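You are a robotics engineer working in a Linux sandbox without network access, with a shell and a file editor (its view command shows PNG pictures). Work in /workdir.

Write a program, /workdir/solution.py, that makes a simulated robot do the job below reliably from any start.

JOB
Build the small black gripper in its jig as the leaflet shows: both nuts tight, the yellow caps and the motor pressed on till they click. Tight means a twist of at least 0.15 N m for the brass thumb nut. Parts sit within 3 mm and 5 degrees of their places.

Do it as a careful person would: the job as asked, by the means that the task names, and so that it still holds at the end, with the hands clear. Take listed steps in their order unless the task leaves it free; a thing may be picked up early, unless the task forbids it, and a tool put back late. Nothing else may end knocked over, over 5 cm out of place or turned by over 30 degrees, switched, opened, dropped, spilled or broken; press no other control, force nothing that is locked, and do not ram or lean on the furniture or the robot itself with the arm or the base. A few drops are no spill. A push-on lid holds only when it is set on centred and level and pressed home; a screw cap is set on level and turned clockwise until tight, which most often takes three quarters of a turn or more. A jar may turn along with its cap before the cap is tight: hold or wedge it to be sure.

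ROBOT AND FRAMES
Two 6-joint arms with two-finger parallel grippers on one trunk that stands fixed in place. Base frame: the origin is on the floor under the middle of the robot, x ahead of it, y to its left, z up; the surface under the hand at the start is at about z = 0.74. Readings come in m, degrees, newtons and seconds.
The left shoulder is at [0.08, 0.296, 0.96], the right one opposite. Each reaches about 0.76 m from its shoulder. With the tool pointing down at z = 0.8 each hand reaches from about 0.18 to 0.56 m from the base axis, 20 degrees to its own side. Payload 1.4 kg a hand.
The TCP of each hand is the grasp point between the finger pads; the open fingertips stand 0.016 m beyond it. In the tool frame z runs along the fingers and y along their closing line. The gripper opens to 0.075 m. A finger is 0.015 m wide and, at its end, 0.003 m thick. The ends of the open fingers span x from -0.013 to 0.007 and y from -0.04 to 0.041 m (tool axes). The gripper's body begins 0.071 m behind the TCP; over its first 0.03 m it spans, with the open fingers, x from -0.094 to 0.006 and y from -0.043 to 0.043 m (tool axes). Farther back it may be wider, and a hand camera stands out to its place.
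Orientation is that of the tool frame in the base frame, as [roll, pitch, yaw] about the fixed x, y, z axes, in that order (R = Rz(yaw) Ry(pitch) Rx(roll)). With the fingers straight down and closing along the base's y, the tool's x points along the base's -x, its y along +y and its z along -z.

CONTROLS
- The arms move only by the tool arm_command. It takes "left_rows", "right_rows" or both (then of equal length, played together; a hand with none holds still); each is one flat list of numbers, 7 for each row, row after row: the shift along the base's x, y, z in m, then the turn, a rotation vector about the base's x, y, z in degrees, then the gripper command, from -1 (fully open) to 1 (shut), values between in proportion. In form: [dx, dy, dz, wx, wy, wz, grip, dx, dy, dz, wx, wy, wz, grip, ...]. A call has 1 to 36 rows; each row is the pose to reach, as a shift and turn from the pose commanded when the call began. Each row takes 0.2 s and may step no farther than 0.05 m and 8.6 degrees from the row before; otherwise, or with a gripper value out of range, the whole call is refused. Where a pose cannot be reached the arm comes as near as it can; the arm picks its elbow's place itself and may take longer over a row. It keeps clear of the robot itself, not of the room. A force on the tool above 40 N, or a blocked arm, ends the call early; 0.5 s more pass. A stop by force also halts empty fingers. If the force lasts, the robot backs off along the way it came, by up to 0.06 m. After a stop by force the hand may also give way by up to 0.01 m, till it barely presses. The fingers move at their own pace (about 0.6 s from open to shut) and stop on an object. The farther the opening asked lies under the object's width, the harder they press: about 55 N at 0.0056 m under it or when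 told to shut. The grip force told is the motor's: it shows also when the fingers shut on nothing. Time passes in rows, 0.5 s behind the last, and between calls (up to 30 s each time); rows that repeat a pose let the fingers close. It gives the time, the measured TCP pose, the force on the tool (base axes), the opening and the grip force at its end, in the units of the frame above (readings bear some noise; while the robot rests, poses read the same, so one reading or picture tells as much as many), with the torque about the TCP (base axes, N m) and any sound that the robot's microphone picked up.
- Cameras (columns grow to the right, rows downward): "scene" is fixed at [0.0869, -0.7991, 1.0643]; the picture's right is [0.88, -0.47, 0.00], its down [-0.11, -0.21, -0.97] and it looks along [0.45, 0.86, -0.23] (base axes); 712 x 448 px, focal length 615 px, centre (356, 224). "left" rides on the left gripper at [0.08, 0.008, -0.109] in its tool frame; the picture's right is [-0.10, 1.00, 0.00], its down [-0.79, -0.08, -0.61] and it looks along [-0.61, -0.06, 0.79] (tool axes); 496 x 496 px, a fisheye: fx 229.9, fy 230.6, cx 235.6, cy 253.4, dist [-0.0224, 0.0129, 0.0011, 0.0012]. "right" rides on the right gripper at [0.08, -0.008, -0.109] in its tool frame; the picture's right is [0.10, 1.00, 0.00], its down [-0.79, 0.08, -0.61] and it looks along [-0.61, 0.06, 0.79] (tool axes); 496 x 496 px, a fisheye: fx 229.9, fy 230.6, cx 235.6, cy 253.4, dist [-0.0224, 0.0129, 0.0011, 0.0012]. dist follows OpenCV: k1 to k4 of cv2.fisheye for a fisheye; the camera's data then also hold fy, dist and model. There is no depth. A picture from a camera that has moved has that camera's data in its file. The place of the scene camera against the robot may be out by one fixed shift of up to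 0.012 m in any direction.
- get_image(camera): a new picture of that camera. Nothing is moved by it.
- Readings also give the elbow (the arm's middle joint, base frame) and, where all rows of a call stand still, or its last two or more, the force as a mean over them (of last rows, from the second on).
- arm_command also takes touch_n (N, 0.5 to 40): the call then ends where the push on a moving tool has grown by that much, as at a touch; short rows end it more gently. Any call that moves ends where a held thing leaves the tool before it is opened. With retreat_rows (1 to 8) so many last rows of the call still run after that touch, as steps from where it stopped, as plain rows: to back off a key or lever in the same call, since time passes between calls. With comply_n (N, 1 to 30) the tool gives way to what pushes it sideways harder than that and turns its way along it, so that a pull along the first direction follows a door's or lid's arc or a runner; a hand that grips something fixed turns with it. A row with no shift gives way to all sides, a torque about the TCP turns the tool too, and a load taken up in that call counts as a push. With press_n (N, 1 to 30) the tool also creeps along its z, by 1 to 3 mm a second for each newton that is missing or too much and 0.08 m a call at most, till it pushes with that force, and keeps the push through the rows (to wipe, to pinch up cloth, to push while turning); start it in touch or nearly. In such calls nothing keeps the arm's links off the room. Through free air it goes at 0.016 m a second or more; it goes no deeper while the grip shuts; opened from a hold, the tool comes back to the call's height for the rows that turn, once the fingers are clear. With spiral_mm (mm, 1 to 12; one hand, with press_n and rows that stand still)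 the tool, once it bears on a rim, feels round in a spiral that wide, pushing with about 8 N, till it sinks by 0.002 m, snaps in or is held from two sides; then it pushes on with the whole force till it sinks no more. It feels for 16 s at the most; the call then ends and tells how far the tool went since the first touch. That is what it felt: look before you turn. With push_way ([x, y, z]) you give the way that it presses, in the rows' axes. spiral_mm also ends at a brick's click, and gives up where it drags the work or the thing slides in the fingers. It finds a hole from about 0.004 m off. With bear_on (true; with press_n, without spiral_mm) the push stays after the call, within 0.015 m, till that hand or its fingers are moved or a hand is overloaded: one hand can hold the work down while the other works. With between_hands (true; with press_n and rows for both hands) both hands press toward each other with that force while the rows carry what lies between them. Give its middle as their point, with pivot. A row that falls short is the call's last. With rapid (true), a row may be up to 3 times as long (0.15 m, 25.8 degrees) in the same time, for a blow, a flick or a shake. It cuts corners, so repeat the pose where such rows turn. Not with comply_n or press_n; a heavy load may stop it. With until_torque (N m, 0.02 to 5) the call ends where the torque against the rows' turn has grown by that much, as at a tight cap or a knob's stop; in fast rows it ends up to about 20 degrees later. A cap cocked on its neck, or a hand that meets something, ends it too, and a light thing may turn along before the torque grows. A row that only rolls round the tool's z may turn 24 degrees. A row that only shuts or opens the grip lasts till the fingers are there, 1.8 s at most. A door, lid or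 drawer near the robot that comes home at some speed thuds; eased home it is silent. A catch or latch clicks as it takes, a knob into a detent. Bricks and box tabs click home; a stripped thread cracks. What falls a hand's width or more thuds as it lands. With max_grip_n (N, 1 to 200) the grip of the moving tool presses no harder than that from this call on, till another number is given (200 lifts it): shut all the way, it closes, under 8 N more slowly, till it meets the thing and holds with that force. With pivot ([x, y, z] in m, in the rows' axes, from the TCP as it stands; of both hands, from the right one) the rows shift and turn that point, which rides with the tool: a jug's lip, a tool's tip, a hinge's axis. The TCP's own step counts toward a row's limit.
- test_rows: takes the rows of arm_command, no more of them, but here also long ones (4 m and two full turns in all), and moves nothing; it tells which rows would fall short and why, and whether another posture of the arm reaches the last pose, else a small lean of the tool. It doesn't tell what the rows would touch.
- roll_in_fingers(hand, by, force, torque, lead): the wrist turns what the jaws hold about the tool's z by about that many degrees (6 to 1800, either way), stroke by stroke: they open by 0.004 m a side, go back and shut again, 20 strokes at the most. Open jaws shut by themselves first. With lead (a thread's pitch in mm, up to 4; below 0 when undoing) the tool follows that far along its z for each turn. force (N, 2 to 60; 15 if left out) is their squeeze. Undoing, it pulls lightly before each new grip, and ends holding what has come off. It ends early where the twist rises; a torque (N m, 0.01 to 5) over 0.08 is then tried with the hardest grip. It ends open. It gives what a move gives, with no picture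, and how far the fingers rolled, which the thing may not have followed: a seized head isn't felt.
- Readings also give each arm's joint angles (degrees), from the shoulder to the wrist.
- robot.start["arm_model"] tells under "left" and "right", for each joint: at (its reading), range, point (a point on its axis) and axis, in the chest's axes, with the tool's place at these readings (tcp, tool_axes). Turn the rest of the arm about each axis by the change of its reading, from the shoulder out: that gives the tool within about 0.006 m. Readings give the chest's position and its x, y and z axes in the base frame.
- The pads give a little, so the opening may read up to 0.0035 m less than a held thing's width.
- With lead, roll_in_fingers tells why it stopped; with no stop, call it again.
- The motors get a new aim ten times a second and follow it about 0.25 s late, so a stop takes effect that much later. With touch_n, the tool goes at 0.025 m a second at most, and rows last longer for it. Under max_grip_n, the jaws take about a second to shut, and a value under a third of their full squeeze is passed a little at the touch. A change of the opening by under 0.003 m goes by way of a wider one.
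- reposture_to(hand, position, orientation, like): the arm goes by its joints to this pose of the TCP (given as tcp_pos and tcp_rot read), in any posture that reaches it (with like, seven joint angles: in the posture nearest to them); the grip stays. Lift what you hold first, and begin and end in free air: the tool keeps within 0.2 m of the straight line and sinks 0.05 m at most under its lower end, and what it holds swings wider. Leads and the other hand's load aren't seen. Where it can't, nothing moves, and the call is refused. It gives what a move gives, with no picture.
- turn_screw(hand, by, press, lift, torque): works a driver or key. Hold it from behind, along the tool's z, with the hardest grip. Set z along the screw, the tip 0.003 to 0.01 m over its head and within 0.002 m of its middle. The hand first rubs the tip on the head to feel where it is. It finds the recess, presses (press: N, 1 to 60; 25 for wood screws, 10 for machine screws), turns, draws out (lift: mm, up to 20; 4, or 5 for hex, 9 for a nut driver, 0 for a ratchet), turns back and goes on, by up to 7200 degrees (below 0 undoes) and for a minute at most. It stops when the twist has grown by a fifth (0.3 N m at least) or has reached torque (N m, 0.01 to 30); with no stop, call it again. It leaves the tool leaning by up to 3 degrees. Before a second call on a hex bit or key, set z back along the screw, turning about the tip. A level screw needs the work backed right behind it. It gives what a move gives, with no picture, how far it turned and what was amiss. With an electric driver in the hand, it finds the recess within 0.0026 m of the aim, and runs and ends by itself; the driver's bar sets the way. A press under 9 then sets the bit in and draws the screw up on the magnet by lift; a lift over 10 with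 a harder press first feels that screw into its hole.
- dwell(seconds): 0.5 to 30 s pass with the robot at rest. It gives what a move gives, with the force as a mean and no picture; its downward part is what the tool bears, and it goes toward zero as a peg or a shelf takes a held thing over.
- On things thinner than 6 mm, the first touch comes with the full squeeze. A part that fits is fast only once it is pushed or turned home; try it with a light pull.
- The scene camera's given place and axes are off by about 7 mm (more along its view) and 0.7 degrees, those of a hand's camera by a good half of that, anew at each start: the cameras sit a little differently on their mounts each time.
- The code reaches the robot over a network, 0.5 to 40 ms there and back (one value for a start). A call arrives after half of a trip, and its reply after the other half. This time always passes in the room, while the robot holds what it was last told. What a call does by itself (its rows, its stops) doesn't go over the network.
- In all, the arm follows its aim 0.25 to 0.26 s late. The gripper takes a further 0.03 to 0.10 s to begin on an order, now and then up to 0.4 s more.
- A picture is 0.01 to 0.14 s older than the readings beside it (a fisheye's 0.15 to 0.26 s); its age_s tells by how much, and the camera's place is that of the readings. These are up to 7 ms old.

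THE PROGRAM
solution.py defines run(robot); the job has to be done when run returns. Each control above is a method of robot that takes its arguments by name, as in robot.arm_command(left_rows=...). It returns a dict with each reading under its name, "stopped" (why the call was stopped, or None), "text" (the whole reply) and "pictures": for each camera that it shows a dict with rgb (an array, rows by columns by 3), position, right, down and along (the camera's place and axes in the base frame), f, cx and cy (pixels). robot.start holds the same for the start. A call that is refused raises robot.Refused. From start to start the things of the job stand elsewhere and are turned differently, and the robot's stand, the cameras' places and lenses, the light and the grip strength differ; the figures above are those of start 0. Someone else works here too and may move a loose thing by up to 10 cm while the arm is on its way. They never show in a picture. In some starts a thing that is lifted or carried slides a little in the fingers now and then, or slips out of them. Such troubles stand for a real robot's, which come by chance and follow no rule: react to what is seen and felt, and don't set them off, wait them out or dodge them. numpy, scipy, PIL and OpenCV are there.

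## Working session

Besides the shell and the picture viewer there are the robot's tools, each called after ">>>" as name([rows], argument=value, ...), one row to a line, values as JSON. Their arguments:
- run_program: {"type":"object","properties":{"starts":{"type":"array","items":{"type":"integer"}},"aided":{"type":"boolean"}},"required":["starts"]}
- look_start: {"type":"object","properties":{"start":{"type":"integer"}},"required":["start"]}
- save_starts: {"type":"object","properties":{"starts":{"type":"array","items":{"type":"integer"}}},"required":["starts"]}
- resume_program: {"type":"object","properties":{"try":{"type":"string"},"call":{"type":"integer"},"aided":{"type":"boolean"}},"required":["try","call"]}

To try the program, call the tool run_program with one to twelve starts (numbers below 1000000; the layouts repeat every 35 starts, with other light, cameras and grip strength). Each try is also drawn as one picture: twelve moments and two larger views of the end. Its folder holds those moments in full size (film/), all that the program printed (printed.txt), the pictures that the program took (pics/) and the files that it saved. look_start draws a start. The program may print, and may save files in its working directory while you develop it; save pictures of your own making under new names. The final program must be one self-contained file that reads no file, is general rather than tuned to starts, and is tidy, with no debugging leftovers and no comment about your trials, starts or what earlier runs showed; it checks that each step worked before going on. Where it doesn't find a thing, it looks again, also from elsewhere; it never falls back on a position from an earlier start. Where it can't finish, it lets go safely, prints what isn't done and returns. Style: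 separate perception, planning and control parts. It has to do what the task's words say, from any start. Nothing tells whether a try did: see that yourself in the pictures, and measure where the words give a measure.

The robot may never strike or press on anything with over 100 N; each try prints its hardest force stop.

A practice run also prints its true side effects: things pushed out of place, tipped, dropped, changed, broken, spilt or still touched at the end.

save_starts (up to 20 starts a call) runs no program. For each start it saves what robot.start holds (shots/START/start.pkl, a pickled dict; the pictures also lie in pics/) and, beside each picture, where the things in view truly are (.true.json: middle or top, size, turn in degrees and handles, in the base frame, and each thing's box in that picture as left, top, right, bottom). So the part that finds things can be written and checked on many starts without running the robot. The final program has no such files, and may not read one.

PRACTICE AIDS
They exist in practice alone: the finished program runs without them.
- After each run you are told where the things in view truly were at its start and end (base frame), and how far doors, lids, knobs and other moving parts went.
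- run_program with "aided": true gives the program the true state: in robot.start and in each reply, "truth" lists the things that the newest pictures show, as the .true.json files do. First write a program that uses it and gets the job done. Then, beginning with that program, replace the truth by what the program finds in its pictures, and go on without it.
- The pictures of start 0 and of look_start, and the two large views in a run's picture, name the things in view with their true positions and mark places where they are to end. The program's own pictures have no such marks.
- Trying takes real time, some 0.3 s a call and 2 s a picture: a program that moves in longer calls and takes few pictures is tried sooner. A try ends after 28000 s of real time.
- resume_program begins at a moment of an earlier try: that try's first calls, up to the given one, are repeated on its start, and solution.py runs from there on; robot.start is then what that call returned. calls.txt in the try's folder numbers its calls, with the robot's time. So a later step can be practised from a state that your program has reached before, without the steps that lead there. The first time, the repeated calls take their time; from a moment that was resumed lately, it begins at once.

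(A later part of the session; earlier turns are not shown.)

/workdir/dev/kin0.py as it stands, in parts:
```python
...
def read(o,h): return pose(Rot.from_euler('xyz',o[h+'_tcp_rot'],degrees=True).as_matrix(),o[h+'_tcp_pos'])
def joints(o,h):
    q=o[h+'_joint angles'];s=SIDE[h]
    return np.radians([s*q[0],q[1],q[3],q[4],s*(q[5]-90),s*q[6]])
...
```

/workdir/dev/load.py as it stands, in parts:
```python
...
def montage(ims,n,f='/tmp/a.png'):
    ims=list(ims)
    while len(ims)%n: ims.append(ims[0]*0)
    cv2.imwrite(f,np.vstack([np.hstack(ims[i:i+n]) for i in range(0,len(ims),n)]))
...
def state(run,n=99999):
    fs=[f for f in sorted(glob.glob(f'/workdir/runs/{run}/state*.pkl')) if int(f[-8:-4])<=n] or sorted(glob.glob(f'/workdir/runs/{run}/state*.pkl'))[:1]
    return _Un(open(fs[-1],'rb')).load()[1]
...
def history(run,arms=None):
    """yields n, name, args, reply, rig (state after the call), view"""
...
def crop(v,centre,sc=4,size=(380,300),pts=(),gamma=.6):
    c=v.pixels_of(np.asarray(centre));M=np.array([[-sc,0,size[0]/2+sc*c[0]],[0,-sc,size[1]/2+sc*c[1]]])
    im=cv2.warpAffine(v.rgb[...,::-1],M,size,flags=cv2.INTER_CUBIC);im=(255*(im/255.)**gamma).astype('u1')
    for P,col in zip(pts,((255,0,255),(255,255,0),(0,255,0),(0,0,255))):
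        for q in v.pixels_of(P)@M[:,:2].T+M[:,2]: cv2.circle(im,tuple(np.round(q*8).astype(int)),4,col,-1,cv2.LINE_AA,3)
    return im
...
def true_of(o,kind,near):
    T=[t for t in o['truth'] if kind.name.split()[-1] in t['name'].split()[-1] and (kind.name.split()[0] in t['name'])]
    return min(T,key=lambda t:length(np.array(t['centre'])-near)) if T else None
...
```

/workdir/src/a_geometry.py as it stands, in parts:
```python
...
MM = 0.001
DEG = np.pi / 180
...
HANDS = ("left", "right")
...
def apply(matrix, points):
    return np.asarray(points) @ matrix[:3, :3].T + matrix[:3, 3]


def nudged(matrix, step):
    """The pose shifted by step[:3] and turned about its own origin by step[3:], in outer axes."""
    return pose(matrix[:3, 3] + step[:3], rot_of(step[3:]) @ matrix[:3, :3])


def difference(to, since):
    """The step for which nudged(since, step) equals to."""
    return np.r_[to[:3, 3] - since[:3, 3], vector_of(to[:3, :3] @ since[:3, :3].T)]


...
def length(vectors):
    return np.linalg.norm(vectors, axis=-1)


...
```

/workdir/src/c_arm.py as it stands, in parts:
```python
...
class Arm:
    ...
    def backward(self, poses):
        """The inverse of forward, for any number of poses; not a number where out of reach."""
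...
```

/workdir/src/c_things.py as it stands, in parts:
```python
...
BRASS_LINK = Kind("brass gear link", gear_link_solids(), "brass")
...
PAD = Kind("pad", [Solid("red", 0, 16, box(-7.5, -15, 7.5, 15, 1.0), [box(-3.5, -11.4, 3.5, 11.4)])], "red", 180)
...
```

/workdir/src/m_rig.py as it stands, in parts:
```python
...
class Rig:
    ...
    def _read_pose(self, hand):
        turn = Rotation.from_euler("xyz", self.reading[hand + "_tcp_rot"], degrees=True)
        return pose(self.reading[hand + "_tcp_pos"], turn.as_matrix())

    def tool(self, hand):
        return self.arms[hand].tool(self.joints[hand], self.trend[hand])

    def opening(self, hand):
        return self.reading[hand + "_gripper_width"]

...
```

```bash
cd /workdir && cat dev/lg dev/st dev/harness.py dev/x1.py dev/x2.py; cat dev/load.py; ls runs/028_start87 | head -30
```

```text
#!/bin/bash
sed -e 's/  */ /g; s/\[ /[/g; s/-0\.0\b/0/g; s/\b0\.0\b/0/g; s/\b0\././g' /workdir/runs/$1/log.txt | awk -v a=${2:-0} -v b=${3:-99999} '($1+0>0) && ($1>=a && $1<=b)' | cut -c1-${W:-220}
#!/bin/bash
# st RUN label
dev/lg $1 | awk -v L="== $2" '/ == /{p=index($0,L)>0} p' | grep -v "^[0-9]* \(touch\|SAVED\)"

# ---- development harness (not part of the final program) ----
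import pickle as _pk, time as _time, os as _os, glob as _glob, json as _json, traceback as _tb
np.set_printoptions(precision=1, suppress=True, linewidth=220, floatmode='fixed')
U = np.r_[[MM] * 3, [DEG] * 3]
_log = None; _rec = None
def DEBUG(*a, **k):
    if a: print('%3d' % _rec.n, *[('%.2f' % v if isinstance(v, float) else v) for v in a], file=_log, flush=True)
    if 'fit' in k:
        v, sights, x = k['fit']
        if _ov.get('n') != _rec.n:
            _ov.update(n=_rec.n, L=[])
        _ov['L'].append(np.vstack([s.project(x) for s in sights] + [np.zeros((0, 2))]))
        if len(sights) == 1 and sights[0].shape is not JIG.shape: _ov.update(c=v.project(apply(sights[0].pose_of(x), sights[0].shape.middle)), sc=3 if sights[0].shape.radius < 0.04 else 2)
        c, sc = _ov.get('c', (240, 240)), _ov.get('sc', 2)
        M = np.array([[-sc, 0, 190 + sc * c[0]], [0, -sc, 120 + sc * c[1]]], float)
        im = cv2.warpAffine(v.rgb[..., ::-1], M, (380, 260), flags=cv2.INTER_CUBIC); im = (255 * (im / 255.) ** 0.7).astype('u1'); raw = im.copy()
        for P, col in zip(_ov['L'], ((255, 0, 255), (255, 255, 0), (0, 255, 0), (0, 0, 255))):
            for q in P @ M[:, :2].T + M[:, 2]: cv2.circle(im, tuple(np.round(q * 8).astype(int)), 3, col, -1, cv2.LINE_AA, 3)
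        cv2.imwrite('fit%04d.jpg' % _rec.n, np.hstack([raw, im]), [cv2.IMWRITE_JPEG_QUALITY, 93])
_ov = {}
def TRUE(thing):
    T = _rec.last.get('truth') or []
    T = T.get('things', []) if isinstance(T, dict) else T
    T = [t for t in T if thing.kind.name.split()[-1] in t['name'].split()[-1]]
    if not T: return ''
    t = min(T, key=lambda t: length(np.array(t['centre']) - thing.middle))
    return 'TRUE %s' % np.r_[(t['centre'] - thing.middle) / MM, wrapped(t['yaw'] - yaw_of(thing.place) / DEG, thing.kind.period / DEG or 360), t.get('tilt', 0)]
class _P(_pk.Pickler):
    def persistent_id(s, o):
        if isinstance(o, Kind): return ('kind', o.name)
        if isinstance(o, _Rec): return ('robot', 0)
        if isinstance(o, type) and globals().get(o.__name__) is o and o.__module__ == Kind.__module__: return ('class', o.__name__)
class _Un(_pk.Unpickler):
    def persistent_load(s, p):
        if p[0] == 'robot': return _rec
        if p[0] == 'class': return globals()[p[1]]
        return [k for k in globals().values() if isinstance(k, Kind) and k.name == p[1]][0]
class _Rec:
    def __init__(s, robot):
        s._r = robot; s.start = robot.start; s.Refused = robot.Refused; s.n = 0; s.last = robot.start
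        s._f = open('calls.pkl', 'wb'); _pk.dump(('start', {}, robot.start), s._f)
    def __getattr__(s, name):
        if name.startswith('_'): raise AttributeError(name)
        def call(**k):
            o = getattr(s._r, name)(**k); s.n += 1
            _pk.dump((name, k, o), s._f); s._f.flush(); s.last = o
            if name != 'get_image':
                extra = [l for l in o['text'].split('\n') if not l.startswith(('left_', 'right_', 'chest', 'time', 'stops so far')) and 'joints allow' not in l]
                if extra: DEBUG('   [t=%.0f]' % o.get('time_s', 0), ' | '.join(extra)[:400])
            return o
        return call
def _key(o): return '%s_%s' % ('_'.join('%.3f' % v for v in o['left_tcp_pos']), '_'.join('%.3f' % v for v in o['right_tcp_pos']))
def SAVE(b, tag, *extra):
    if 'time_s' not in _rec.last: b.rig.reading = _rec.dwell(seconds=0.5)
    o = _rec.last
    with open('state%04d.pkl' % _rec.n, 'wb') as f: _P(f).dump((_rec.n, b, extra))
    with open('/workdir/runs/index.txt', 'a') as f: print(_os.path.abspath('state%04d.pkl' % _rec.n), *o['left_tcp_pos'], *o['right_tcp_pos'], o['time_s'] * 1e-4, file=f)
    DEBUG('SAVED', tag, 't=%.0f' % o['time_s'])
def run(robot):
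    global _log, _rec
    cv2.setNumThreads(1); t = _time.time(); _log = open('log.txt', 'w'); _rec = _Rec(robot); o = robot.start
    try:
        if o['time_s'] > 0:
            rows = [l.split() for l in open('/workdir/runs/index.txt')][::-1]
            gap, f = min((length(np.array(r[1:], float) - np.r_[o['left_tcp_pos'], o['right_tcp_pos'], o['time_s'] * 1e-4]), r[0]) for r in rows)
            if 'STATE' in globals(): gap, f = 1, STATE
            _rec.n, b, extra = _Un(open(f, 'rb')).load(); DEBUG('resumed', f, gap * 1000); b.rig.heard = []
            if gap > 0.0015:
                b.rig.reading = o; _rec.n += 1000
                for h in HANDS: b.rig.aim[h] = b.rig._read_pose(h); b.rig.joints[h] = b.arms[h].backward(b.rig.aim[h])
            for l, t_ in b.built.items(): t_.place = b.jig.place @ STEPS[l].seat
        else:
            b, extra = Builder(_rec), (); b.survey(); SAVE(b, 'survey')
        experiment(b, *extra)
    except Exception:
        DEBUG(_tb.format_exc()); print(_tb.format_exc()[-90:])
    print('real %.0f cpu %.0f' % (_time.time() - t, _time.process_time()))
def experiment(b):
    for step in STEPS.values():
        if step.label not in b.built: b.do_step(step); SAVE(b, step.label)
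    b.withdraw(); DEBUG("NOTE", "DONE")
def experiment(b):
    rig=b.rig;h='left';arm=b.arms[h]
    b.park('right');b.park(h)
    rig.grip[h]=0.02
    for roll,tilts in((0,(45,53,57,61,66)),(90,(50,58,66))):
        for tilt in tilts:
            R=tool_rotation(0.1,tilt*DEG)@rot_z(roll*DEG)
            def at(z): return pose(np.r_[arm.base[:2]+0.6*np.array([np.cos(.1),np.sin(.1)]),TABLE+z-(FINGER_TIP@R.T)[:,2].min()],R)
            rig.grip[h]=0.002 if roll else 0.02
            rig.lag[h]=np.zeros(6);rig.follow({h:[at(0.09)]});rig.ease(h,at(0.05),0.2,0.6)
            for z in np.arange(44,-14,-4)*MM:
                e=rig.ease(h,at(z),0.08)
                if e[2]<-3*MM: break
            DEBUG(roll,tilt,z/MM,e/U,(apply(rig.tool(h),FINGER_TIP)[:,2].min()-TABLE)/MM)
            rig.follow({h:[at(0.09)]})
import glob,pickle,sys,time
for _f in sorted(glob.glob('/workdir/src/*.py'),key=lambda f:f.replace('c_arm','c_u')): exec(compile(open(_f).read(),_f,'exec'))
np.set_printoptions(precision=2,suppress=True,linewidth=220)
U=np.r_[[MM]*3,[DEG]*3]
def DEBUG(*a,**k):
    if a: print(*a)
def calls(run):
    f=open(glob.glob(f'/workdir/runs/{run}/calls.pkl')[0],'rb')
    while True:
        try: yield pickle.load(f)
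        except EOFError: return
def montage(ims,n,f='/tmp/a.png'):
    ims=list(ims)
    while len(ims)%n: ims.append(ims[0]*0)
    cv2.imwrite(f,np.vstack([np.hstack(ims[i:i+n]) for i in range(0,len(ims),n)]))
def draw(view,sights,scale=3,crop=None,centre=None,gamma=1):
    im=cv2.resize(view.rgb[...,::-1],None,fx=scale,fy=scale,interpolation=cv2.INTER_CUBIC)
    if gamma!=1: im=(255*(im/255.)**gamma).astype('u1')
    for s in sights:
        for q,m in zip(s.pixels,s.edges.materials): cv2.circle(im,tuple(np.round(((q+0.5)*scale-0.5)*8).astype(int)),5,(0,0,255) if MATERIALS[m] not in('crease','red') else (255,255,0),-1,cv2.LINE_AA,3)
    if crop:
        if centre is None: P=sights[-1].pixels;centre=(P.min(0)+P.max(0))/2
        im=cv2.getRectSubPix(im,(crop,crop),tuple(map(float,np.array(centre)*scale)))
    return cv2.rotate(im,cv2.ROTATE_180)
class Fake:
    """ideal robot, for checking moves"""
    class Refused(Exception): pass
    def __init__(s,n=0):
        s.start=pickle.load(open(f'/workdir/shots/{n}/start.pkl','rb'));s.o=dict(s.start,stopped=None,text='');s.t=0
    def get_image(s,camera): return s.start
    def arm_command(s,**k):
        for h in HANDS:
            if h+'_rows' in k:
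                r=np.array(k[h+'_rows']).reshape(-1,7);assert np.isfinite(r).all();d=np.diff(np.vstack([np.zeros(7),r]),axis=0);assert length(d[:,:3]).max()<0.05
                s.o[h+'_tcp_pos']=s.o[h+'_tcp_pos']+r[-1,:3];s.o[h+'_tcp_rot']=(Rotation.from_rotvec(r[-1,3:6],degrees=True)*Rotation.from_euler('xyz',s.o[h+'_tcp_rot'],degrees=True)).as_euler('xyz',degrees=True)
        s.t+=0.5+0.2*len(r);return s.o
class Replay:
    """answers with the recorded replies"""
    class Refused(Exception): pass
    def __init__(s,run): s.it=calls(run);s.start=next(s.it)[2];s.n=0
    def _next(s,name):
        n,k,o=next(s.it);s.n+=1;assert n==name,(s.n,n,name);s.args=k;return o
    def get_image(s,**k): return s._next('get_image')
    def arm_command(s,**k): return s._next('arm_command')
def truth(n):
    import json;T={}
    for f in glob.glob(f'/workdir/shots/{n%35}/pics/*.true.json'):
        for t in json.load(open(f))['things']: T[t['name'],tuple(t['centre'])]=t
    return list(T.values())
NAMES={'gripper body':'body','left gripper finger':'left finger','right gripper finger':'right finger','finger pad':'pad','drive pinion':'pinion','gear sensor':'sensor','gripper cover':'cover','pin cap':'cap','brass thumb nut':'nut','gripper motor':'motor'}
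def true_parts(n):
    out=[]
    for t in truth(n):
        k=NAMES.get(t['name'],t['name'])
        if k in SHAPES: out.append((k,flat_pose(*t['centre'][:2],TABLE,t['yaw']*DEG)@pose(-SHAPES[k].middle*[1,1,0])))
    return out
KINDS={k.name:k for k in list(globals().values()) if isinstance(k,Kind)}
def survey(n):
    arms,views,jig,_=pickle.load(open(f'/tmp/sv{n}.pkl','rb'))
    return arms,views,Thing(JIG,jig),[Thing(KINDS[k],p) for k,p in pickle.load(open(f'/tmp/parts{n}.pkl','rb'))]
class _Un(pickle.Unpickler):
    def persistent_load(s,p): return None if p[0]=='robot' else globals()[p[1]] if p[0]=='class' else KINDS[p[1]]
def state(run,n=99999):
    fs=[f for f in sorted(glob.glob(f'/workdir/runs/{run}/state*.pkl')) if int(f[-8:-4])<=n] or sorted(glob.glob(f'/workdir/runs/{run}/state*.pkl'))[:1]
    return _Un(open(fs[-1],'rb')).load()[1]
def first_call(run):
    l=open(f'/workdir/runs/{run}/log.txt').readline().split()
    return int(l[0]) if l[1]=='resumed' else 0
def history(run,arms=None):
    """yields n, name, args, reply, rig (state after the call), view"""
    it=calls(run);r=Replay(run);rig=Rig(r);rig.arms=arms or state(run).arms;next(it)
    for n,(name,k,o) in enumerate(it,1+first_call(run)):
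        v=None
        if name=='get_image': h=k['camera'];v=View(o['pictures'][h],rig.arms[h],rig.joints[h],rig.trend[h],rig.opening(h))
        elif 'left_tcp_pos' in o:
            rig.reading=o
            for h,arm in rig.arms.items():
                j=arm.backward(rig._read_pose(h));rig.trend[h]=np.clip(rig.trend[h]+(j-rig.joints[h])/(0.25*DEG),-1,1);rig.joints[h]=j
        yield n,name,k,o,rig,v
def crop(v,centre,sc=4,size=(380,300),pts=(),gamma=.6):
    c=v.pixels_of(np.asarray(centre));M=np.array([[-sc,0,size[0]/2+sc*c[0]],[0,-sc,size[1]/2+sc*c[1]]])
    im=cv2.warpAffine(v.rgb[...,::-1],M,size,flags=cv2.INTER_CUBIC);im=(255*(im/255.)**gamma).astype('u1')
    for P,col in zip(pts,((255,0,255),(255,255,0),(0,255,0),(0,0,255))):
        for q in v.pixels_of(P)@M[:,:2].T+M[:,2]: cv2.circle(im,tuple(np.round(q*8).astype(int)),4,col,-1,cv2.LINE_AA,3)
    return im
def lines(run,word):
    return [(int(l.split()[0]),l.split(None,1)[1].strip()) for l in open(f'/workdir/runs/{run}/log.txt') if len(l.split())>1 and l.split()[0].isdigit() and l.split(None,1)[1].startswith(word)]
def true_of(o,kind,near):
    T=[t for t in o['truth'] if kind.name.split()[-1] in t['name'].split()[-1] and (kind.name.split()[0] in t['name'])]
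    return min(T,key=lambda t:length(np.array(t['centre'])-near)) if T else None
def records(pat,test=lambda r:True):
    for f in sorted(glob.glob(f'/tmp/set_{pat}*.pkl')):
        for r in pickle.load(open(f,'rb')):
            if test(r): yield r
def true_pose(t,kind): return flat_pose(*t['centre'],t['yaw']*DEG)@pose(-kind.shape.middle)
def edge_pts(kind,q,v): return apply(q,kind.shape.edges_from(apply(inverse(q),v.camera[:3,3])).points)
calls.pkl
calls.txt
film
film.png
fit0058.jpg
fit0062.jpg
fit0064.jpg
fit0072.jpg
fit0081.jpg
log.txt
pics
printed.txt
solution.py
state0045.pkl
state0073.pkl
state0082.pkl
state0092.pkl
state0102.pkl
state0112.pkl
state0122.pkl
state0132.pkl
state0142.pkl
state0152.pkl
state0162.pkl
state0172.pkl
state0182.pkl
state0192.pkl
state0202.pkl
state0212.pkl
state0222.pkl
```

```bash
cd /workdir && head -c 5000 runs/028_start87/printed.txt; cat dev/build.py
```

```text
left gear link: the part slipped out of the fingers
left gear link: the part is no longer where it was
left gear link: the part is no longer where it was
left gear link: the part is no longer where it was
left gear link: the part is no longer where it was
left gear link: the part is no longer where it was
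left gear link: the part is no longer where it was
left gear link: the part is no longer where it was
left gear link: the part is no longer where it was
left gear link: the part is no longer where it was
left gear link: the part is no longer where it was
left gear link: the part is no longer where it was
left gear link: the part is no longer where it was
left gear link: the part is no longer where it was
left gear link: the part is no longer where it was
left gear link: the part is no longer where it was
left gear link: the part is no longer where it was
left gear link: the part is no longer where it was
left gear link: the part is no longer where it was
left gear link: the part is no longer where it was
ivenUp("too many attempts have failed")
<run_path>.GivenUp: too many attempts have failed

real 484 cpu 44
import glob,sys,re
s=''.join(open(f).read() for f in sorted(glob.glob('/workdir/src/*.py'),key=lambda f:f.replace('c_arm','c_u')))
for extra in sys.argv[1:]: s+=open(f'/workdir/dev/{extra}.py').read()
if not sys.argv[1:]: s=''.join(l for l in s.splitlines(True) if not re.match(r'\s*(DEBUG|SAVE)\(',l) and not l.rstrip().endswith('# dev'))
compile(s,'s','exec');open('/workdir/solution.py','w').write(s.rstrip()+'\n')
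```

```bash
cd /workdir && dev/lg 028_start87 70 105; cat > /tmp/v.py <<'E'
exec(open('/workdir/dev/load.py').read())
ims=[]
for n,name,k,o,rig,v in history('028_start87'):
    if n>95: break
    if v is not None and n>73:
        t=true_of(o,BRASS_LINK,np.zeros(3)); print(n,t)
        if t: ims.append(crop(v,t['centre'],4,(400,340)))
montage(ims,3)
E
python /tmp/v.py
```

```text
 72 seated [.6 .6 -1.6 0 .5 .1] .54 True TRUE [1.2 -2.2 1.0 .1 0]
 73 SAVED body t=114
 73 == left gear link left 34.50 10.00 False 2.70
 75 hover [.9 -.5 -.1 -.2] .59
 78 touch [-1.1 1.0 -4.0 .1 .3 -.1]
 79 floor .33 [-1.2 .7 0 .1 .3 -.1]
 81 shut 33.90 [.1 0 0 0 .1 0] [-.3 -.1 0 .1 -.8 -1.0] .61 TRUE [1.2 -.9 .4 .4 0]
 82 [t=128] stopped in row 7 (left hand): the held thing left the tool; the commanded pose is now the measured one
 82 setback the part slipped out of the fingers
 82 SAVED lost t=128
 89 search [(array([384.3, 114.0, 751.7]), np.float64(.19770245607385678))]
 89 == left gear link left 34.50 17.00 True 2.51
 91 hover [-5.6 -6.3 -.8 -1.2] .23
 91 setback the part is no longer where it was
 92 SAVED lost t=147
 99 search [(array([388.7, 115.1, 748.6]), np.float64(.18166090655773065))]
 99 == left gear link left 34.50 10.00 False 2.70
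101 hover [3.8 -.3 0 -6.0] .21
101 setback the part is no longer where it was
102 SAVED lost t=165
75 {'name': 'brass gear link', 'centre': [0.361, 0.11, 0.752], 'size': [0.066, 0.035, 0.024], 'yaw': -173.0, 'tilt': 0, 'foot_top_z': [0.74, 0.764]}
81 {'name': 'brass gear link', 'centre': [0.362, 0.11, 0.752], 'size': [0.066, 0.035, 0.024], 'yaw': -173.0, 'tilt': 0, 'foot_top_z': [0.74, 0.764]}
87 {'name': 'brass gear link', 'centre': [0.375, 0.116, 0.754], 'size': [0.066, 0.035, 0.024], 'yaw': -115.0, 'tilt': 90, 'foot_top_z': [0.728, 0.779]}
89 {'name': 'brass gear link', 'centre': [0.375, 0.116, 0.754], 'size': [0.066, 0.035, 0.024], 'yaw': -115.0, 'tilt': 90, 'foot_top_z': [0.728, 0.779]}
91 {'name': 'brass gear link', 'centre': [0.375, 0.116, 0.754], 'size': [0.066, 0.035, 0.024], 'yaw': -115.0, 'tilt': 90, 'foot_top_z': [0.728, 0.779]}
```

View /tmp/a.png

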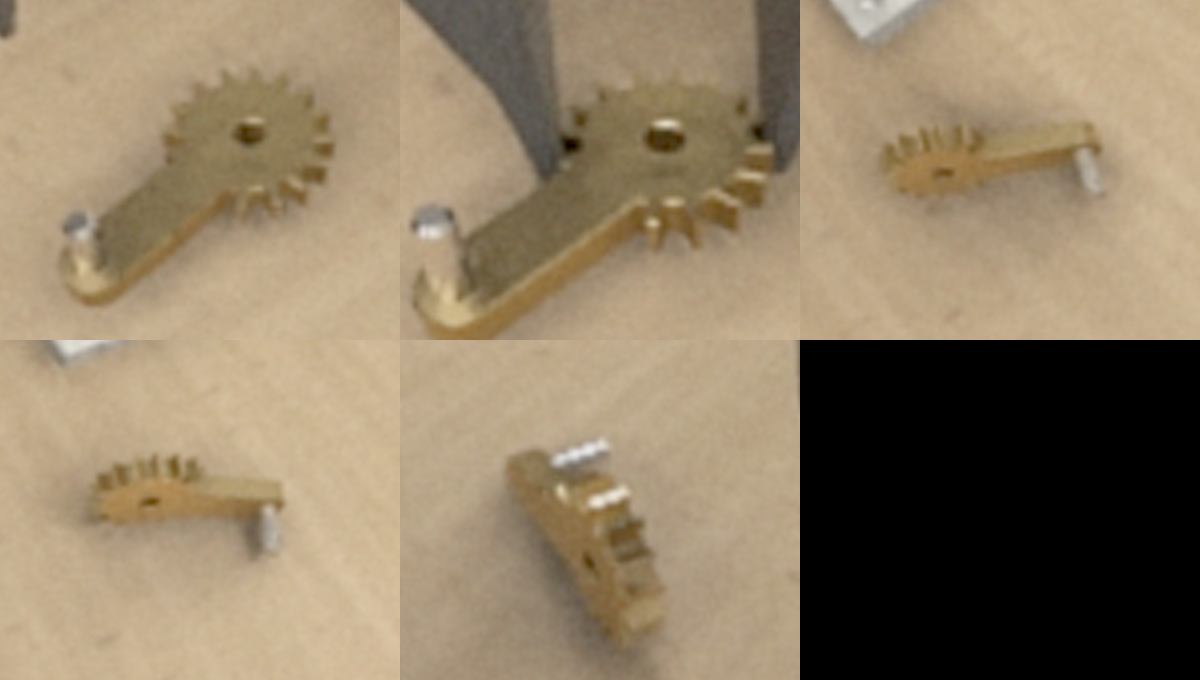

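```bash
cd /workdir && for f in $(grep -l "left the tool" runs/*/log.txt); do echo "$f: $(grep -E ' == |left the tool' $f | grep -B1 'left the tool' | cut -c1-70 | tr '\n' ' ')"; done; dev/st 028_start83 "right pad" | tail -50 | cut -c1-200
```

```text
runs/011_start52/log.txt:  73 == left gear link left 13.00 -10.00 True 2.12  82    [t=128] stopped in row 23 (left hand): the held thing left the  
runs/024_start0/log.txt: 488 == left nut right 23.50 17.00 True 1.09 593    [t=1041] stopped in row 13 (left hand): the held thing left the 
runs/024_start36/log.txt: 665 == right nut right 23.50 10.00 True 1.00 770    [t=1422] stopped in row 1 (right hand): the held thing left the 
runs/024_start37/log.txt: 570 == left nut left 23.50 10.00 True 1.00 673    [t=1207] stopped in row 13 (left hand): the held thing left the 
runs/024_start42/log.txt: 541 == cover left 54.00 10.00 True 1.00 551    [t=951] stopped in row 7 (left hand): the held thing left the t -- 582 == left nut left 23.50 17.00 True 1.13 685    [t=1235] stopped in row 13 (left hand): the held thing left the 
runs/024_start43/log.txt:  45 == body left 29.00 10.00 True 1.01  54    [t=83] stopped in row 7 (left hand): the held thing left the to 
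runs/024_start47/log.txt: 537 == left nut left 23.50 10.00 True 1.00 641    [t=1116] stopped in row 1 (left hand): the held thing left the  
runs/024_start50/log.txt: 847 == left nut left 23.50 17.00 True 1.09 963    [t=1906] stopped in row 9 (left hand): the held thing left the  
runs/024_start51/log.txt: 1120 == right nut right 23.50 17.00 True 1.09 1242    [t=2461] stopped in row 12 (right hand): the held thing left t 
runs/024_start52/log.txt:  91 == right gear link right 13.00 45.00 False 3.74 102    [t=160] stopped in row 3 (right hand): the held thing left the  -- 557 == left nut right 23.50 30.00 True 1.54 669    [t=1199] stopped in row 13 (left hand): the held thing left the 
runs/025_start36/log.txt: 713    [t=1218] stopped in row 1 (left hand): the held thing left the  
runs/026_start75/log.txt: 673 == cover left 54.00 17.00 True 1.10 683    [t=1158] stopped in row 7 (left hand): the held thing left the  
runs/026_start79/log.txt:  88 == left gear link right 13.00 24.00 True 2.69  99    [t=165] stopped in row 1 (right hand): the held thing left the  -- 554 == cover right 54.00 17.00 False 2.28 564    [t=957] stopped in row 1 (right hand): the held thing left the  
runs/028_start87/log.txt:  73 == left gear link left 34.50 10.00 False 2.70  82    [t=128] stopped in row 7 (left hand): the held thing left the t 
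487 == right pad right 30.00 52.00 False 13.35
490 hover [-.1 .3 0 .3] .01
490 setback the part is no longer where it was
493 setback a pose is out of reach
497 search [(array([758.9, -323.6, 747.5]), np.float64(.1549327104500589))]
497 == right pad right 30.00 52.00 False 14.76
499 hover [.3 -2.1 -2.6 3.3] .51
503 floor 1.13 [-8.5 .3 2.2 0 1.4 1.0]
506 shut 30.70 [-3.7 0 -3.8 0 .6 0] [2.2 0 -4.2 -.1 1.4 .2] .75 TRUE [-22.7 -11.2 2.2 -6.3 0]
510 set [.3 1.2 -1.7 .3 -.3 .2] 30.70
514 == right pad right 15.00 40.00 True 3.29
516 hover [4.0 -.6 -1.4 -4.6] .55
520 floor .28 [-4.1 2.2 2.0 0 -.1 1.2]
524 shut 14.30 [.1 0 .2 0 -.1 0] [1.4 -.1 -.1 0 .5 -.3] .48 TRUE [-13.2 -8.2 1.0 .6 1.0]
528 held [2.0 .1 -.5 0 .5 -.2] .58 [3.0 .1 -.8 0 .3 -.3] .58
528 watch [2.0 .1 -.5 0 .5 -.2] TRUE [-18.8 -12.3 1.4 0 1.0] seat [1.8 .2 0] cam [-4.4 -.4 1.4]
530 held [2.4 .1 -.5 0 0 -.3] .53 [3.4 .1 -.7 0 -.1 -.3] .54
530 watch [2.4 .1 -.5 0 0 -.3] TRUE [-18.6 -12.1 .6 .3 1.0] seat [2.0 .5 0] cam [-4.1 -.4 .9]
532 stir 14.00 1.50 1.50 [.9 1.0 10.3 .2 .1 0]
532 peck [0 0 0] [.9 .9 10.3]
533 stir -1.00 1.50 1.00 [1.2 .4 .9 0 -.2 0]
534 stir 1.00 .00 1.00 [-.1 -.8 -.3 -.1 0 .1]
539 seated [.1 -1.8 -.9 .3 .2 -10.8] .23 False TRUE [-11.7 -16.3 .7 .1 0]
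539 setback the part has not stayed in its seat
541 setback a pose is out of reach
542 [t=910] stopped in row 8 (right hand): the arm was blocked; the commanded pose is now the measured one
542 setback a move was cut short
561 NOTE resurvey 1
581 NOTE resurvey 1
601 NOTE resurvey 0
601 Traceback (most recent call last):
```

```bash
cd /workdir && cat dev/fits.py; cat > /tmp/v.py <<'E'
exec(open('/workdir/dev/load.py').read())
ims=[]
for n,name,k,o,rig,v in history('028_start83'):
    if n>545: break
    if v is not None and n in (490,499,530,539):
        t=true_of(o,PAD,rig.tool('right')[:3,3]); print(n,t, rig.tool('right')[:3,3], rig.opening('right'))
        ims.append(cv2.rotate(v.rgb[...,::-1],cv2.ROTATE_180))
    if n in (491,492,493,540,541,542): print(n,rig.joints['right']/DEG, rig.tool('right')[:3,3], o['right_wrist_force'])
montage(ims,2)
E
python /tmp/v.py
```

```text
import cv2,sys,numpy as np
ims=[];run=None
for a in sys.argv[1:]:
    if '_' in a: run=a
    else: ims.append(cv2.putText(cv2.imread(f'/workdir/runs/{run}/fit{int(a):04d}.jpg'),f'{run[9:]}:{a}',(4,16),0,0.5,(255,255,255),1))
if len(ims)%2 and len(ims)>1: ims.append(ims[0]*0)
cv2.imwrite('/tmp/a.png',np.vstack([np.hstack(ims[i:i+2]) for i in range(0,len(ims),2)]))
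490 {'name': 'finger pad', 'centre': [0.738, -0.336, 0.748], 'size': [0.015, 0.03, 0.016], 'yaw': -22.0, 'tilt': 0, 'foot_top_z': [0.74, 0.756]} [ 0.75 -0.32  0.79] 0.075
491 [-0.41 82.67 25.29 25.91  9.47  2.58] [ 0.75 -0.32  0.79] [7.7, -0.4, -1.4]
492 [-0.41 83.69 21.79 27.57  9.38  2.6 ] [ 0.75 -0.32  0.8 ] [5.3, -0.1, -1.8]
493 [-0.68 79.91 18.06 30.86  9.24  2.53] [ 0.76 -0.32  0.86] [-2.9, 1.6, 5.7]
499 {'name': 'finger pad', 'centre': [0.738, -0.336, 0.748], 'size': [0.015, 0.03, 0.016], 'yaw': -22.0, 'tilt': 0, 'foot_top_z': [0.74, 0.756]} [ 0.75 -0.32  0.82] 0.075
530 {'name': 'finger pad', 'centre': [0.624, -0.038, 0.807], 'size': [0.015, 0.03, 0.016], 'yaw': 91.0, 'tilt': 1, 'foot_top_z': [0.799, 0.816]} [ 0.63 -0.03  0.82] 0.0139
539 {'name': 'finger pad', 'centre': [0.624, -0.038, 0.782], 'size': [0.015, 0.03, 0.016], 'yaw': 91.0, 'tilt': 0, 'foot_top_z': [0.774, 0.79]} [ 0.63 -0.03  0.83] 0.0211
540 [28.33 75.35 23.52 49.04 17.95 17.39] [ 0.63 -0.03  0.83] [4.1, 1.5, -0.6]
541 [28.38 75.41 23.37 49.45 17.93 17.42] [ 0.63 -0.03  0.83] [4.2, 2.4, -0.4]
542 [10.4  47.37 61.11 42.28  0.71 -4.28] [ 0.61 -0.19  0.89] [-5.6, -1.3, -2.3]
```

View /tmp/a.png

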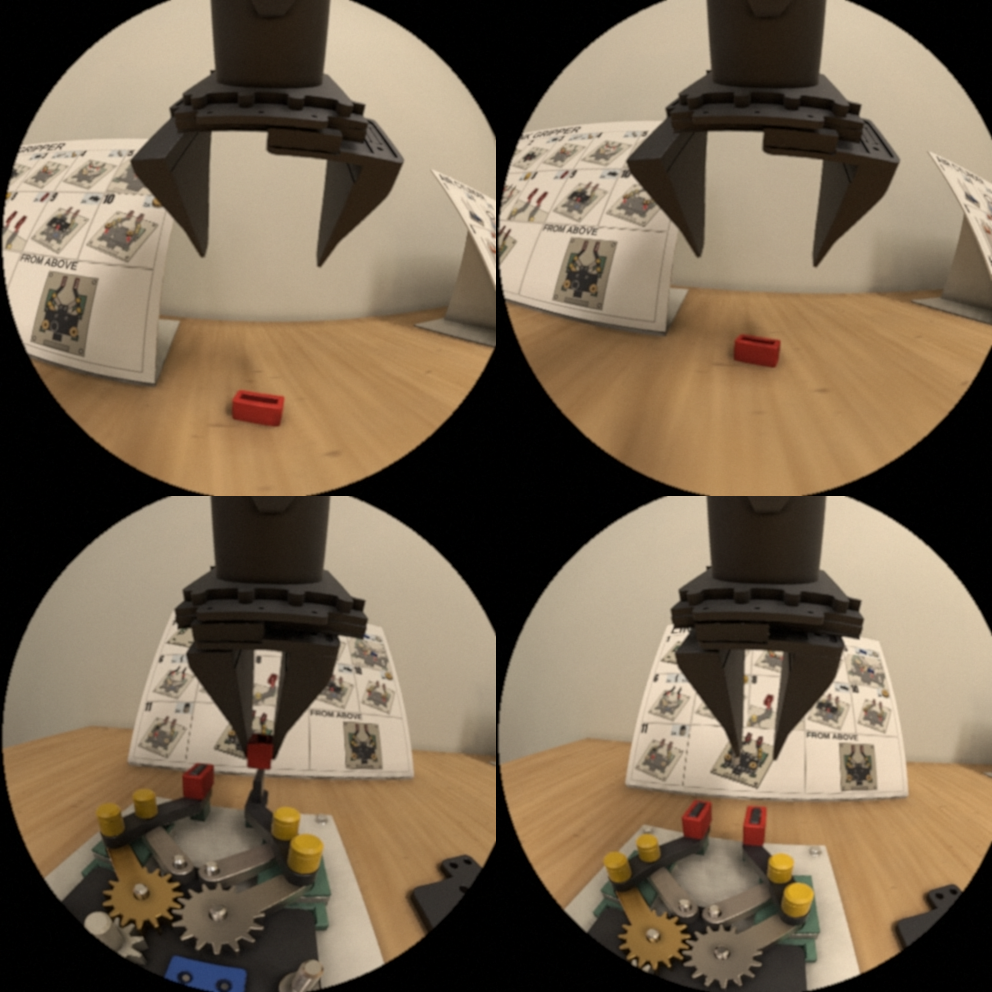

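```bash
cd /workdir && cat > /tmp/v.py <<'E'
exec(open('/workdir/dev/load.py').read())
ims=[]
b=state('028_start83',487)
for n,name,k,o,rig,v in history('028_start83'):
    if n>545: break
    if 486<n<500 or 534<n<543:
        if v is not None:
            p=o['pictures']['right']; rd=rig._read_pose('right')
            print(n,'pic',p.get('age_s'),(np.array(p['position'])-apply(rd,rig.arms['right'].drawn_mount[:3,3]))/MM)
        else: print(n,len(k.get('right_rows',[]))//7,'%.2f'%o['time_s'],rig.joints['right']/DEG, rig.tool('right')[:3,3]/MM, o['right_wrist_force'])
E
python /tmp/v.py; python dev/fits.py 028_start83 530 539
```

```text
487 0 814.40 [-20.39  -0.52 110.56  62.59   0.65  -4.26] [ 316.18 -392.9   954.  ] [0.7, -0.3, 0.9]
488 0 818.50 [-20.39  -0.52 110.56  62.59   0.65  -4.26] [ 316.18 -392.9   954.  ] [0.2, -0.6, -0.2]
489 16 822.20 [-0.42 82.9  23.94 27.13  9.46  2.57] [ 747.61 -321.79  790.39] [7.5, -1.2, -0.8]
490 pic 0.21 [-0.77  0.56 -0.06]
491 0 823.40 [-0.41 82.67 25.29 25.91  9.47  2.58] [ 747.35 -321.69  786.38] [7.7, -0.4, -1.4]
492 3 824.60 [-0.41 83.69 21.79 27.57  9.38  2.6 ] [ 751.38 -321.46  795.15] [5.3, -0.1, -1.8]
493 16 828.30 [-0.68 79.91 18.06 30.86  9.24  2.53] [ 760.78 -323.33  856.46] [-2.9, 1.6, 5.7]
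494 12 831.20 [-17.09  48.78  60.44  43.83   0.88  -4.18] [ 591.3  -458.92  881.13] [-6.5, 2.2, -1.5]
495 pic 0.204 [-0.26  0.61  0.68]
496 10 833.80 [12.38 49.49 58.02 44.57  0.16 -4.61] [ 607.37 -176.07  888.48] [-1.1, -0.3, -0.1]
497 pic 0.21 [-0.6   0.71  0.32]
498 9 836.50 [-0.7  76.58 32.06 22.18  7.56  0.92] [ 752.11 -318.9   819.49] [4.2, -0.5, 0.4]
499 pic 0.203 [-0.49  0.39 -0.13]
535 1 900.00 [28.35 74.   35.56 37.16 17.88 17.41] [633.22 -25.16 792.  ] [7.4, 3.8, -1.2]
536 4 901.30 [28.32 74.36 34.9  37.57 17.93 17.41] [633.63 -25.36 791.92] [-0.1, -0.5, 0.2]
537 7 903.20 [28.31 72.56 34.52 39.12 17.93 17.42] [634.14 -25.06 809.91] [-1.5, 0.0, -0.3]
538 5 904.70 [28.15 75.76 23.55 49.42 17.82 17.41] [629.71 -28.37 825.96] [2.0, 0.5, 0.2]
539 pic 0.202 [-0.45  0.96  0.74]
540 0 906.00 [28.33 75.35 23.52 49.04 17.95 17.39] [631.21 -26.56 830.54] [4.1, 1.5, -0.6]
541 3 907.20 [28.38 75.41 23.37 49.45 17.93 17.42] [630.15 -26.66 830.22] [4.2, 2.4, -0.4]
542 8 909.90 [10.4  47.37 61.11 42.28  0.71 -4.28] [ 609.4  -194.99  892.99] [-5.6, -1.3, -2.3]
```

View /tmp/a.png

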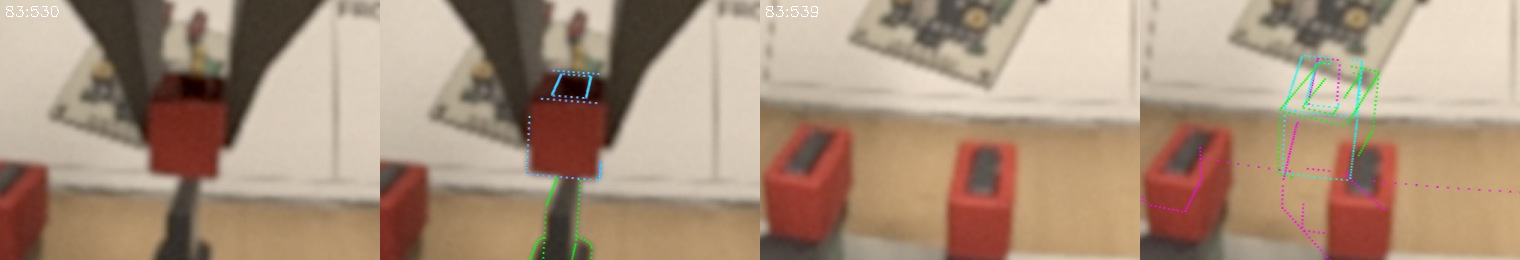

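```bash
cd /workdir && cat > /tmp/v.py <<'E'
exec(open('/workdir/dev/load.py').read())
def aims(run):
    aim=None
    for n,name,k,o,rig,v in history(run):
        if aim is None: aim=dict(rig.aim)
        routes={}
        for h in HANDS:
            if h+'_rows' in k:
                r=np.array(k[h+'_rows']).reshape(-1,7)
                routes[h]=np.array([nudged(aim[h],q[:6]*(1,1,1,DEG,DEG,DEG)) for q in r]); aim[h]=routes[h][-1]
                if o['stopped'] or 'out of reach' in o['text']: aim[h]=rig._read_pose(h)
        yield n,name,k,o,rig,v,routes,aim
if __name__=='__main__':
  for n,name,k,o,rig,v,routes,aim in aims('028_start83'):
    if n>545: break
    if n in (489,498,537,538,542):
        print(n); print(rig.arms['right'].backward(routes['right'])[-7:]/DEG); print('got',rig.joints['right']/DEG,o['right_joint angles'],difference(rig._read_pose('right'),aim['right'])/U)
        print([l for l in o['text'].split('\n') if not l.startswith(('left_','right_','chest'))])
E
python /tmp/v.py; cp /tmp/v.py dev/aims.py
```

```text
489
[[-6.9  52.99 55.63 36.61  6.73  0.41]
 [-5.31 59.43 49.05 33.51  7.44  0.97]
 [-3.65 66.16 42.16 30.27  8.17  1.55]
 [-1.9  73.26 34.91 26.85  8.94  2.17]
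 [-0.79 77.73 30.33 24.7   9.43  2.56]
 [-0.42 79.24 28.78 23.97  9.59  2.69]
 [-0.42 79.24 28.78 23.97  9.59  2.69]]
got [-0.42 82.9  23.94 27.13  9.46  2.57] [-0.4, 83.0, 0.0, 23.8, 27.1, 99.4, 2.5] [ -3.72   0.31 -16.39   0.02   1.99   0.18]
['time_s: 822.2', "right joints allow a turn about the tool's z of: [110.0, -120.0]"]
498
[[ 7.5  60.21 48.   35.87  3.28 -2.2 ]
 [ 5.35 64.85 43.58 32.48  4.43 -1.32]
 [ 3.17 69.57 39.1  29.05  5.6  -0.43]
 [ 0.95 74.37 34.52 25.55  6.79  0.48]
 [-0.4  77.29 31.74 23.42  7.52  1.03]
 [-0.86 78.27 30.81 22.7   7.76  1.22]
 [-0.86 78.27 30.81 22.7   7.76  1.22]]
got [-0.7  76.58 32.06 22.18  7.56  0.92] [-0.7, 76.8, 0.0, 31.7, 22.3, 97.5, 0.9] [ 1.84  2.16 12.12 -0.1  -0.93  0.5 ]
['time_s: 836.5', "right joints allow a turn about the tool's z of: [110.0, -120.0]"]
537
[[28.36 73.92 35.33 37.43 17.89 17.41]
 [28.36 73.78 34.85 37.98 17.89 17.41]
 [28.37 73.63 34.38 38.53 17.89 17.41]
 [28.38 73.48 33.91 39.08 17.89 17.41]
 [28.38 73.34 33.44 39.63 17.9  17.41]
 [28.39 73.25 33.16 39.95 17.9  17.41]
 [28.39 73.22 33.06 40.06 17.9  17.41]]
got [28.31 72.56 34.52 39.12 17.93 17.42] [28.3, 72.8, 0.0, 34.0, 39.4, 107.9, 17.4] [-0.04 -1.11 -0.34  0.05 -0.14 -0.1 ]
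['time_s: 903.2', "right joints allow a turn about the tool's z of: [100.0, -140.0]"]
538
[[28.39 73.39 31.72 41.34 17.9  17.41]
 [28.38 73.74 29.03 43.88 17.89 17.4 ]
 [28.37 74.09 26.35 46.42 17.89 17.4 ]
 [28.36 74.29 24.75 47.95 17.89 17.39]
 [28.36 74.36 24.21 48.45 17.89 17.39]]
got [28.15 75.76 23.55 49.42 17.82 17.41] [28.1, 76.3, 0.0, 22.4, 50.1, 107.8, 17.4] [ -3.27  -4.   -12.18  -0.74   1.53  -0.18]
['time_s: 904.7', "right joints allow a turn about the tool's z of: [100.0, -10.0]"]
542
[[23.14 68.22 33.43 47.94 12.96 11.31]
 [19.78 63.19 40.03 46.94  9.71  7.23]
 [16.41 58.12 46.67 45.95  6.45  3.13]
 [13.01 53.02 53.37 44.94  3.16 -1.01]
 [10.95 49.92 57.43 44.33  1.17 -3.52]
 [10.26 48.89 58.78 44.13  0.5  -4.36]
 [10.26 48.89 58.78 44.13  0.5  -4.36]]
got [10.4  47.37 61.11 42.28  0.71 -4.28] [10.4, 47.5, 0.0, 60.8, 42.5, 90.7, -4.3] [0. 0. 0. 0. 0. 0.]
['time_s: 909.9', "right joints allow a turn about the tool's z of: [120.0, -110.0]", 'stops so far: 1', 'stopped in row 8 (right hand): the arm was blocked; the commanded pose is now the measured one']
```

```bash
cd /workdir && cat > /tmp/v.py <<'E'
__name__='x'
exec(open('/workdir/dev/aims.py').read())
import os
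R=[];Q=[]
for run in sorted(os.listdir('runs')):
    if not run.startswith('028'): continue
    prev=None;lastmove=None
    for n,name,k,o,rig,v,routes,aim in aims(run):
        if name=='dwell':
            for h in lastmove: R.append((rig.joints[h][2]/DEG,length(rig.tool(h)[:3,3]-prev[h][:3,3])/MM))
        if name=='arm_command': lastmove=list(routes)
        if v is not None:
            h=k['camera'];Q.append((rig.arms[h].backward(aim[h])[2]/DEG,length(difference(rig._read_pose(h),aim[h])[:3])/MM))
        prev={h:rig.tool(h) for h in HANDS}
for A in (np.array(R),np.array(Q)):
  for lo,hi in((0,26),(26,30),(30,35),(35,40),(40,50),(50,70),(70,100),(100,180)):
    s=A[(A[:,0]>=lo)&(A[:,0]<hi),1]
    if len(s): print(lo,hi,len(s),np.percentile(s,(50,90,100)))
  print()
E
python /tmp/v.py
```

```text
0 26 3 [5.14 5.94 6.14]
30 35 3 [0.79 0.93 0.97]
35 40 10 [0.2  1.56 1.87]
40 50 57 [0.29 0.76 1.67]
50 70 73 [0.23 0.82 2.54]
70 100 19 [0.25 0.9  1.07]
100 180 19 [0.12 0.35 0.99]

0 26 7 [ 3.68 11.25 13.23]
26 30 11 [ 2.58  8.05 16.81]
30 35 29 [ 2.44  4.76 12.44]
35 40 43 [2.95 5.66 9.75]
40 50 259 [3.53 6.51 9.29]
50 70 548 [ 3.43  6.2  16.3 ]
70 100 233 [ 2.62  4.56 12.46]
100 180 410 [ 1.4   3.56 11.87]
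```

```bash
cd /workdir && cp -r src old/src_028 && cat dev/ed.py dev/t_fake.py && sed -n 1,45p src/e_calibrate.py
```

```text
import glob
def _f(n): return glob.glob(f'/workdir/src/{n}*.py')[0] if '/' not in n else '/workdir/'+n
def rep(n,a,b):
    s=open(_f(n)).read();assert s.count(a)==1,(n,s.count(a),a[:80]);open(_f(n),'w').write(s.replace(a,b))
def span(n,a,b,new):
    s=open(_f(n)).read();assert s.count(a)==1,(n,s.count(a),a);i=s.index(a);j=s.index(b,i+1) if b else len(s);open(_f(n),'w').write(s[:i]+new+s[j:])
exec(open('/workdir/dev/load.py').read())
def fit_upright(k,p,*a,**o): return p,1.
def SAVE(*a):pass
def TRUE(*a):return ''
def fit_work(v,j,bases,o): return bases
def fit_thing(v,f,o=()): return f.thing
rng=np.random.default_rng(int(time.time()))
def fit_seated(v,k,s,o): return Thing(k,s),rng.random()>RESEAT
_pick=Builder.pick
def pick(s,tr):
    s.rig.opening=lambda h:max(s.rig.grip[h],tr.grasp.width if h==tr.grasp.hand else 0);return _pick(s,tr)
Builder.pick=pick
_sd=Builder.screw_down
def sd(s,*a):
    global RESEAT
    s.rig.opening=lambda h:max(s.rig.grip[h],.023);r,RESEAT=RESEAT,0;ok=_sd(s,*a);RESEAT=r;return ok
Builder.screw_down=sd
Rig.has_heard=lambda s,w:w=='snap'
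Rig.twist=lambda s,h,p:0.5
def DEBUG(*a,**k):
    global last
    if a and a[0]=='==': last=a
    if a and (a[0]=='setback' or a[0]=='==' and a[-1]>9 or a[0]=='stroke' and a[-1]<100): print('  ',*[round(x,1) if isinstance(x,float) else x for x in a[1:]],end=';')
RESEAT=float(sys.argv[2])
for n in sys.argv[3:]:
    b=Builder(Fake(0));t0=time.time()
    if '_' in n: s=state(n,1);b.jig,b.loose,b.table,b.surroundings=s.jig,s.loose,s.table,s.surroundings;arms=s.arms
    else:
        arms,views,jig,P=survey(int(n));b.jig,b.loose=jig,P;b.table,b.surroundings=survey_surroundings(views[:12],Terrain.COARSE,P+[jig])
    for h in HANDS: b.arms[h].errors=arms[h].errors
    for p in b.loose:
        if rng.random()<float(sys.argv[1]):
            room=b.terrain(p).room(b.table)
            for _ in range(50):
                d=rot_z(rng.uniform(0,7))@(rng.uniform(.03,.1),0,0);m=p.middle+d
                if room[Terrain.COARSE.cells(m)]>p.kind.shape.radius+.01 and m[0]>.21 and min(length((m-a.base)[:2]) for a in arms.values())<.68: p.place=pose(d)@p.place;break
    print(n,end=':')
    try:
        for st in STEPS.values(): b.do_step(st)
        b.withdraw()
    except Exception as e: print(' FAIL',repr(e),last,[p.middle for p in b.loose if p.kind is st.kind],end='')
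    print(' sim %.0f cpu %.0f'%(b.rig.robot.t,time.time()-t0),flush=True)
# ======================================================================================
# Perception: the jig, and the arms' errors measured against it
# ======================================================================================

ARM_SCATTER = np.r_[[0.6 * MM] * 3, [0.15 * DEG] * 3]


class Grid:
    """Square cells over the table; rows run along the base's x and columns along its y."""

    def __init__(self, low, high, cell):
        self.low, self.cell = np.asarray(low, float), cell
        self.axes = [np.arange(start, end, cell) for start, end in zip(low, high)]
        self.shape = tuple(len(axis) for axis in self.axes)

    @classmethod
    def around(cls, point, reach):
        return cls(point[:2] - reach, point[:2] + reach, 2 * MM)

    def places(self):
        return np.dstack(np.meshgrid(*self.axes, indexing="ij"))

    def points(self, height):
        return np.dstack([self.places, np.full(self.shape, TABLE + height)])

    def cells(self, points):
        cells = np.clip(np.round((points[..., :2] - self.low) / self.cell).astype(int), 0, np.array(self.shape) - 1)
        return cells[..., 0], cells[..., 1]


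def jig_pattern(yaw, cell):
    """The jig from above: where it is green, and where its white plate shows."""
    patch = Grid((-0.14, -0.14), (0.1401, 0.1401), cell)
    heights = JIG.shape.height_at(patch.points(0) @ rot_z(yaw))
    return cv2.GaussianBlur(np.dstack([heights > MM, heights > -MM]).astype(np.float32), (0, 0), 1.2)


def spot_jig(view):
    """The jig's rough pose in the view's camera, found by its colours."""
    grid = Grid((0.15, -0.45), (0.9, 0.45), 4 * MM)
    pixels = view.pixels_of(grid.points(JIG_PLATE))
    red, green, blue = np.moveaxis(np.log(sample(view.rgb, pixels) + 12.0), -1, 0)
    seen = sample(view.free_pixels(), pixels) > 0
    if seen.mean() < 0.1:
```

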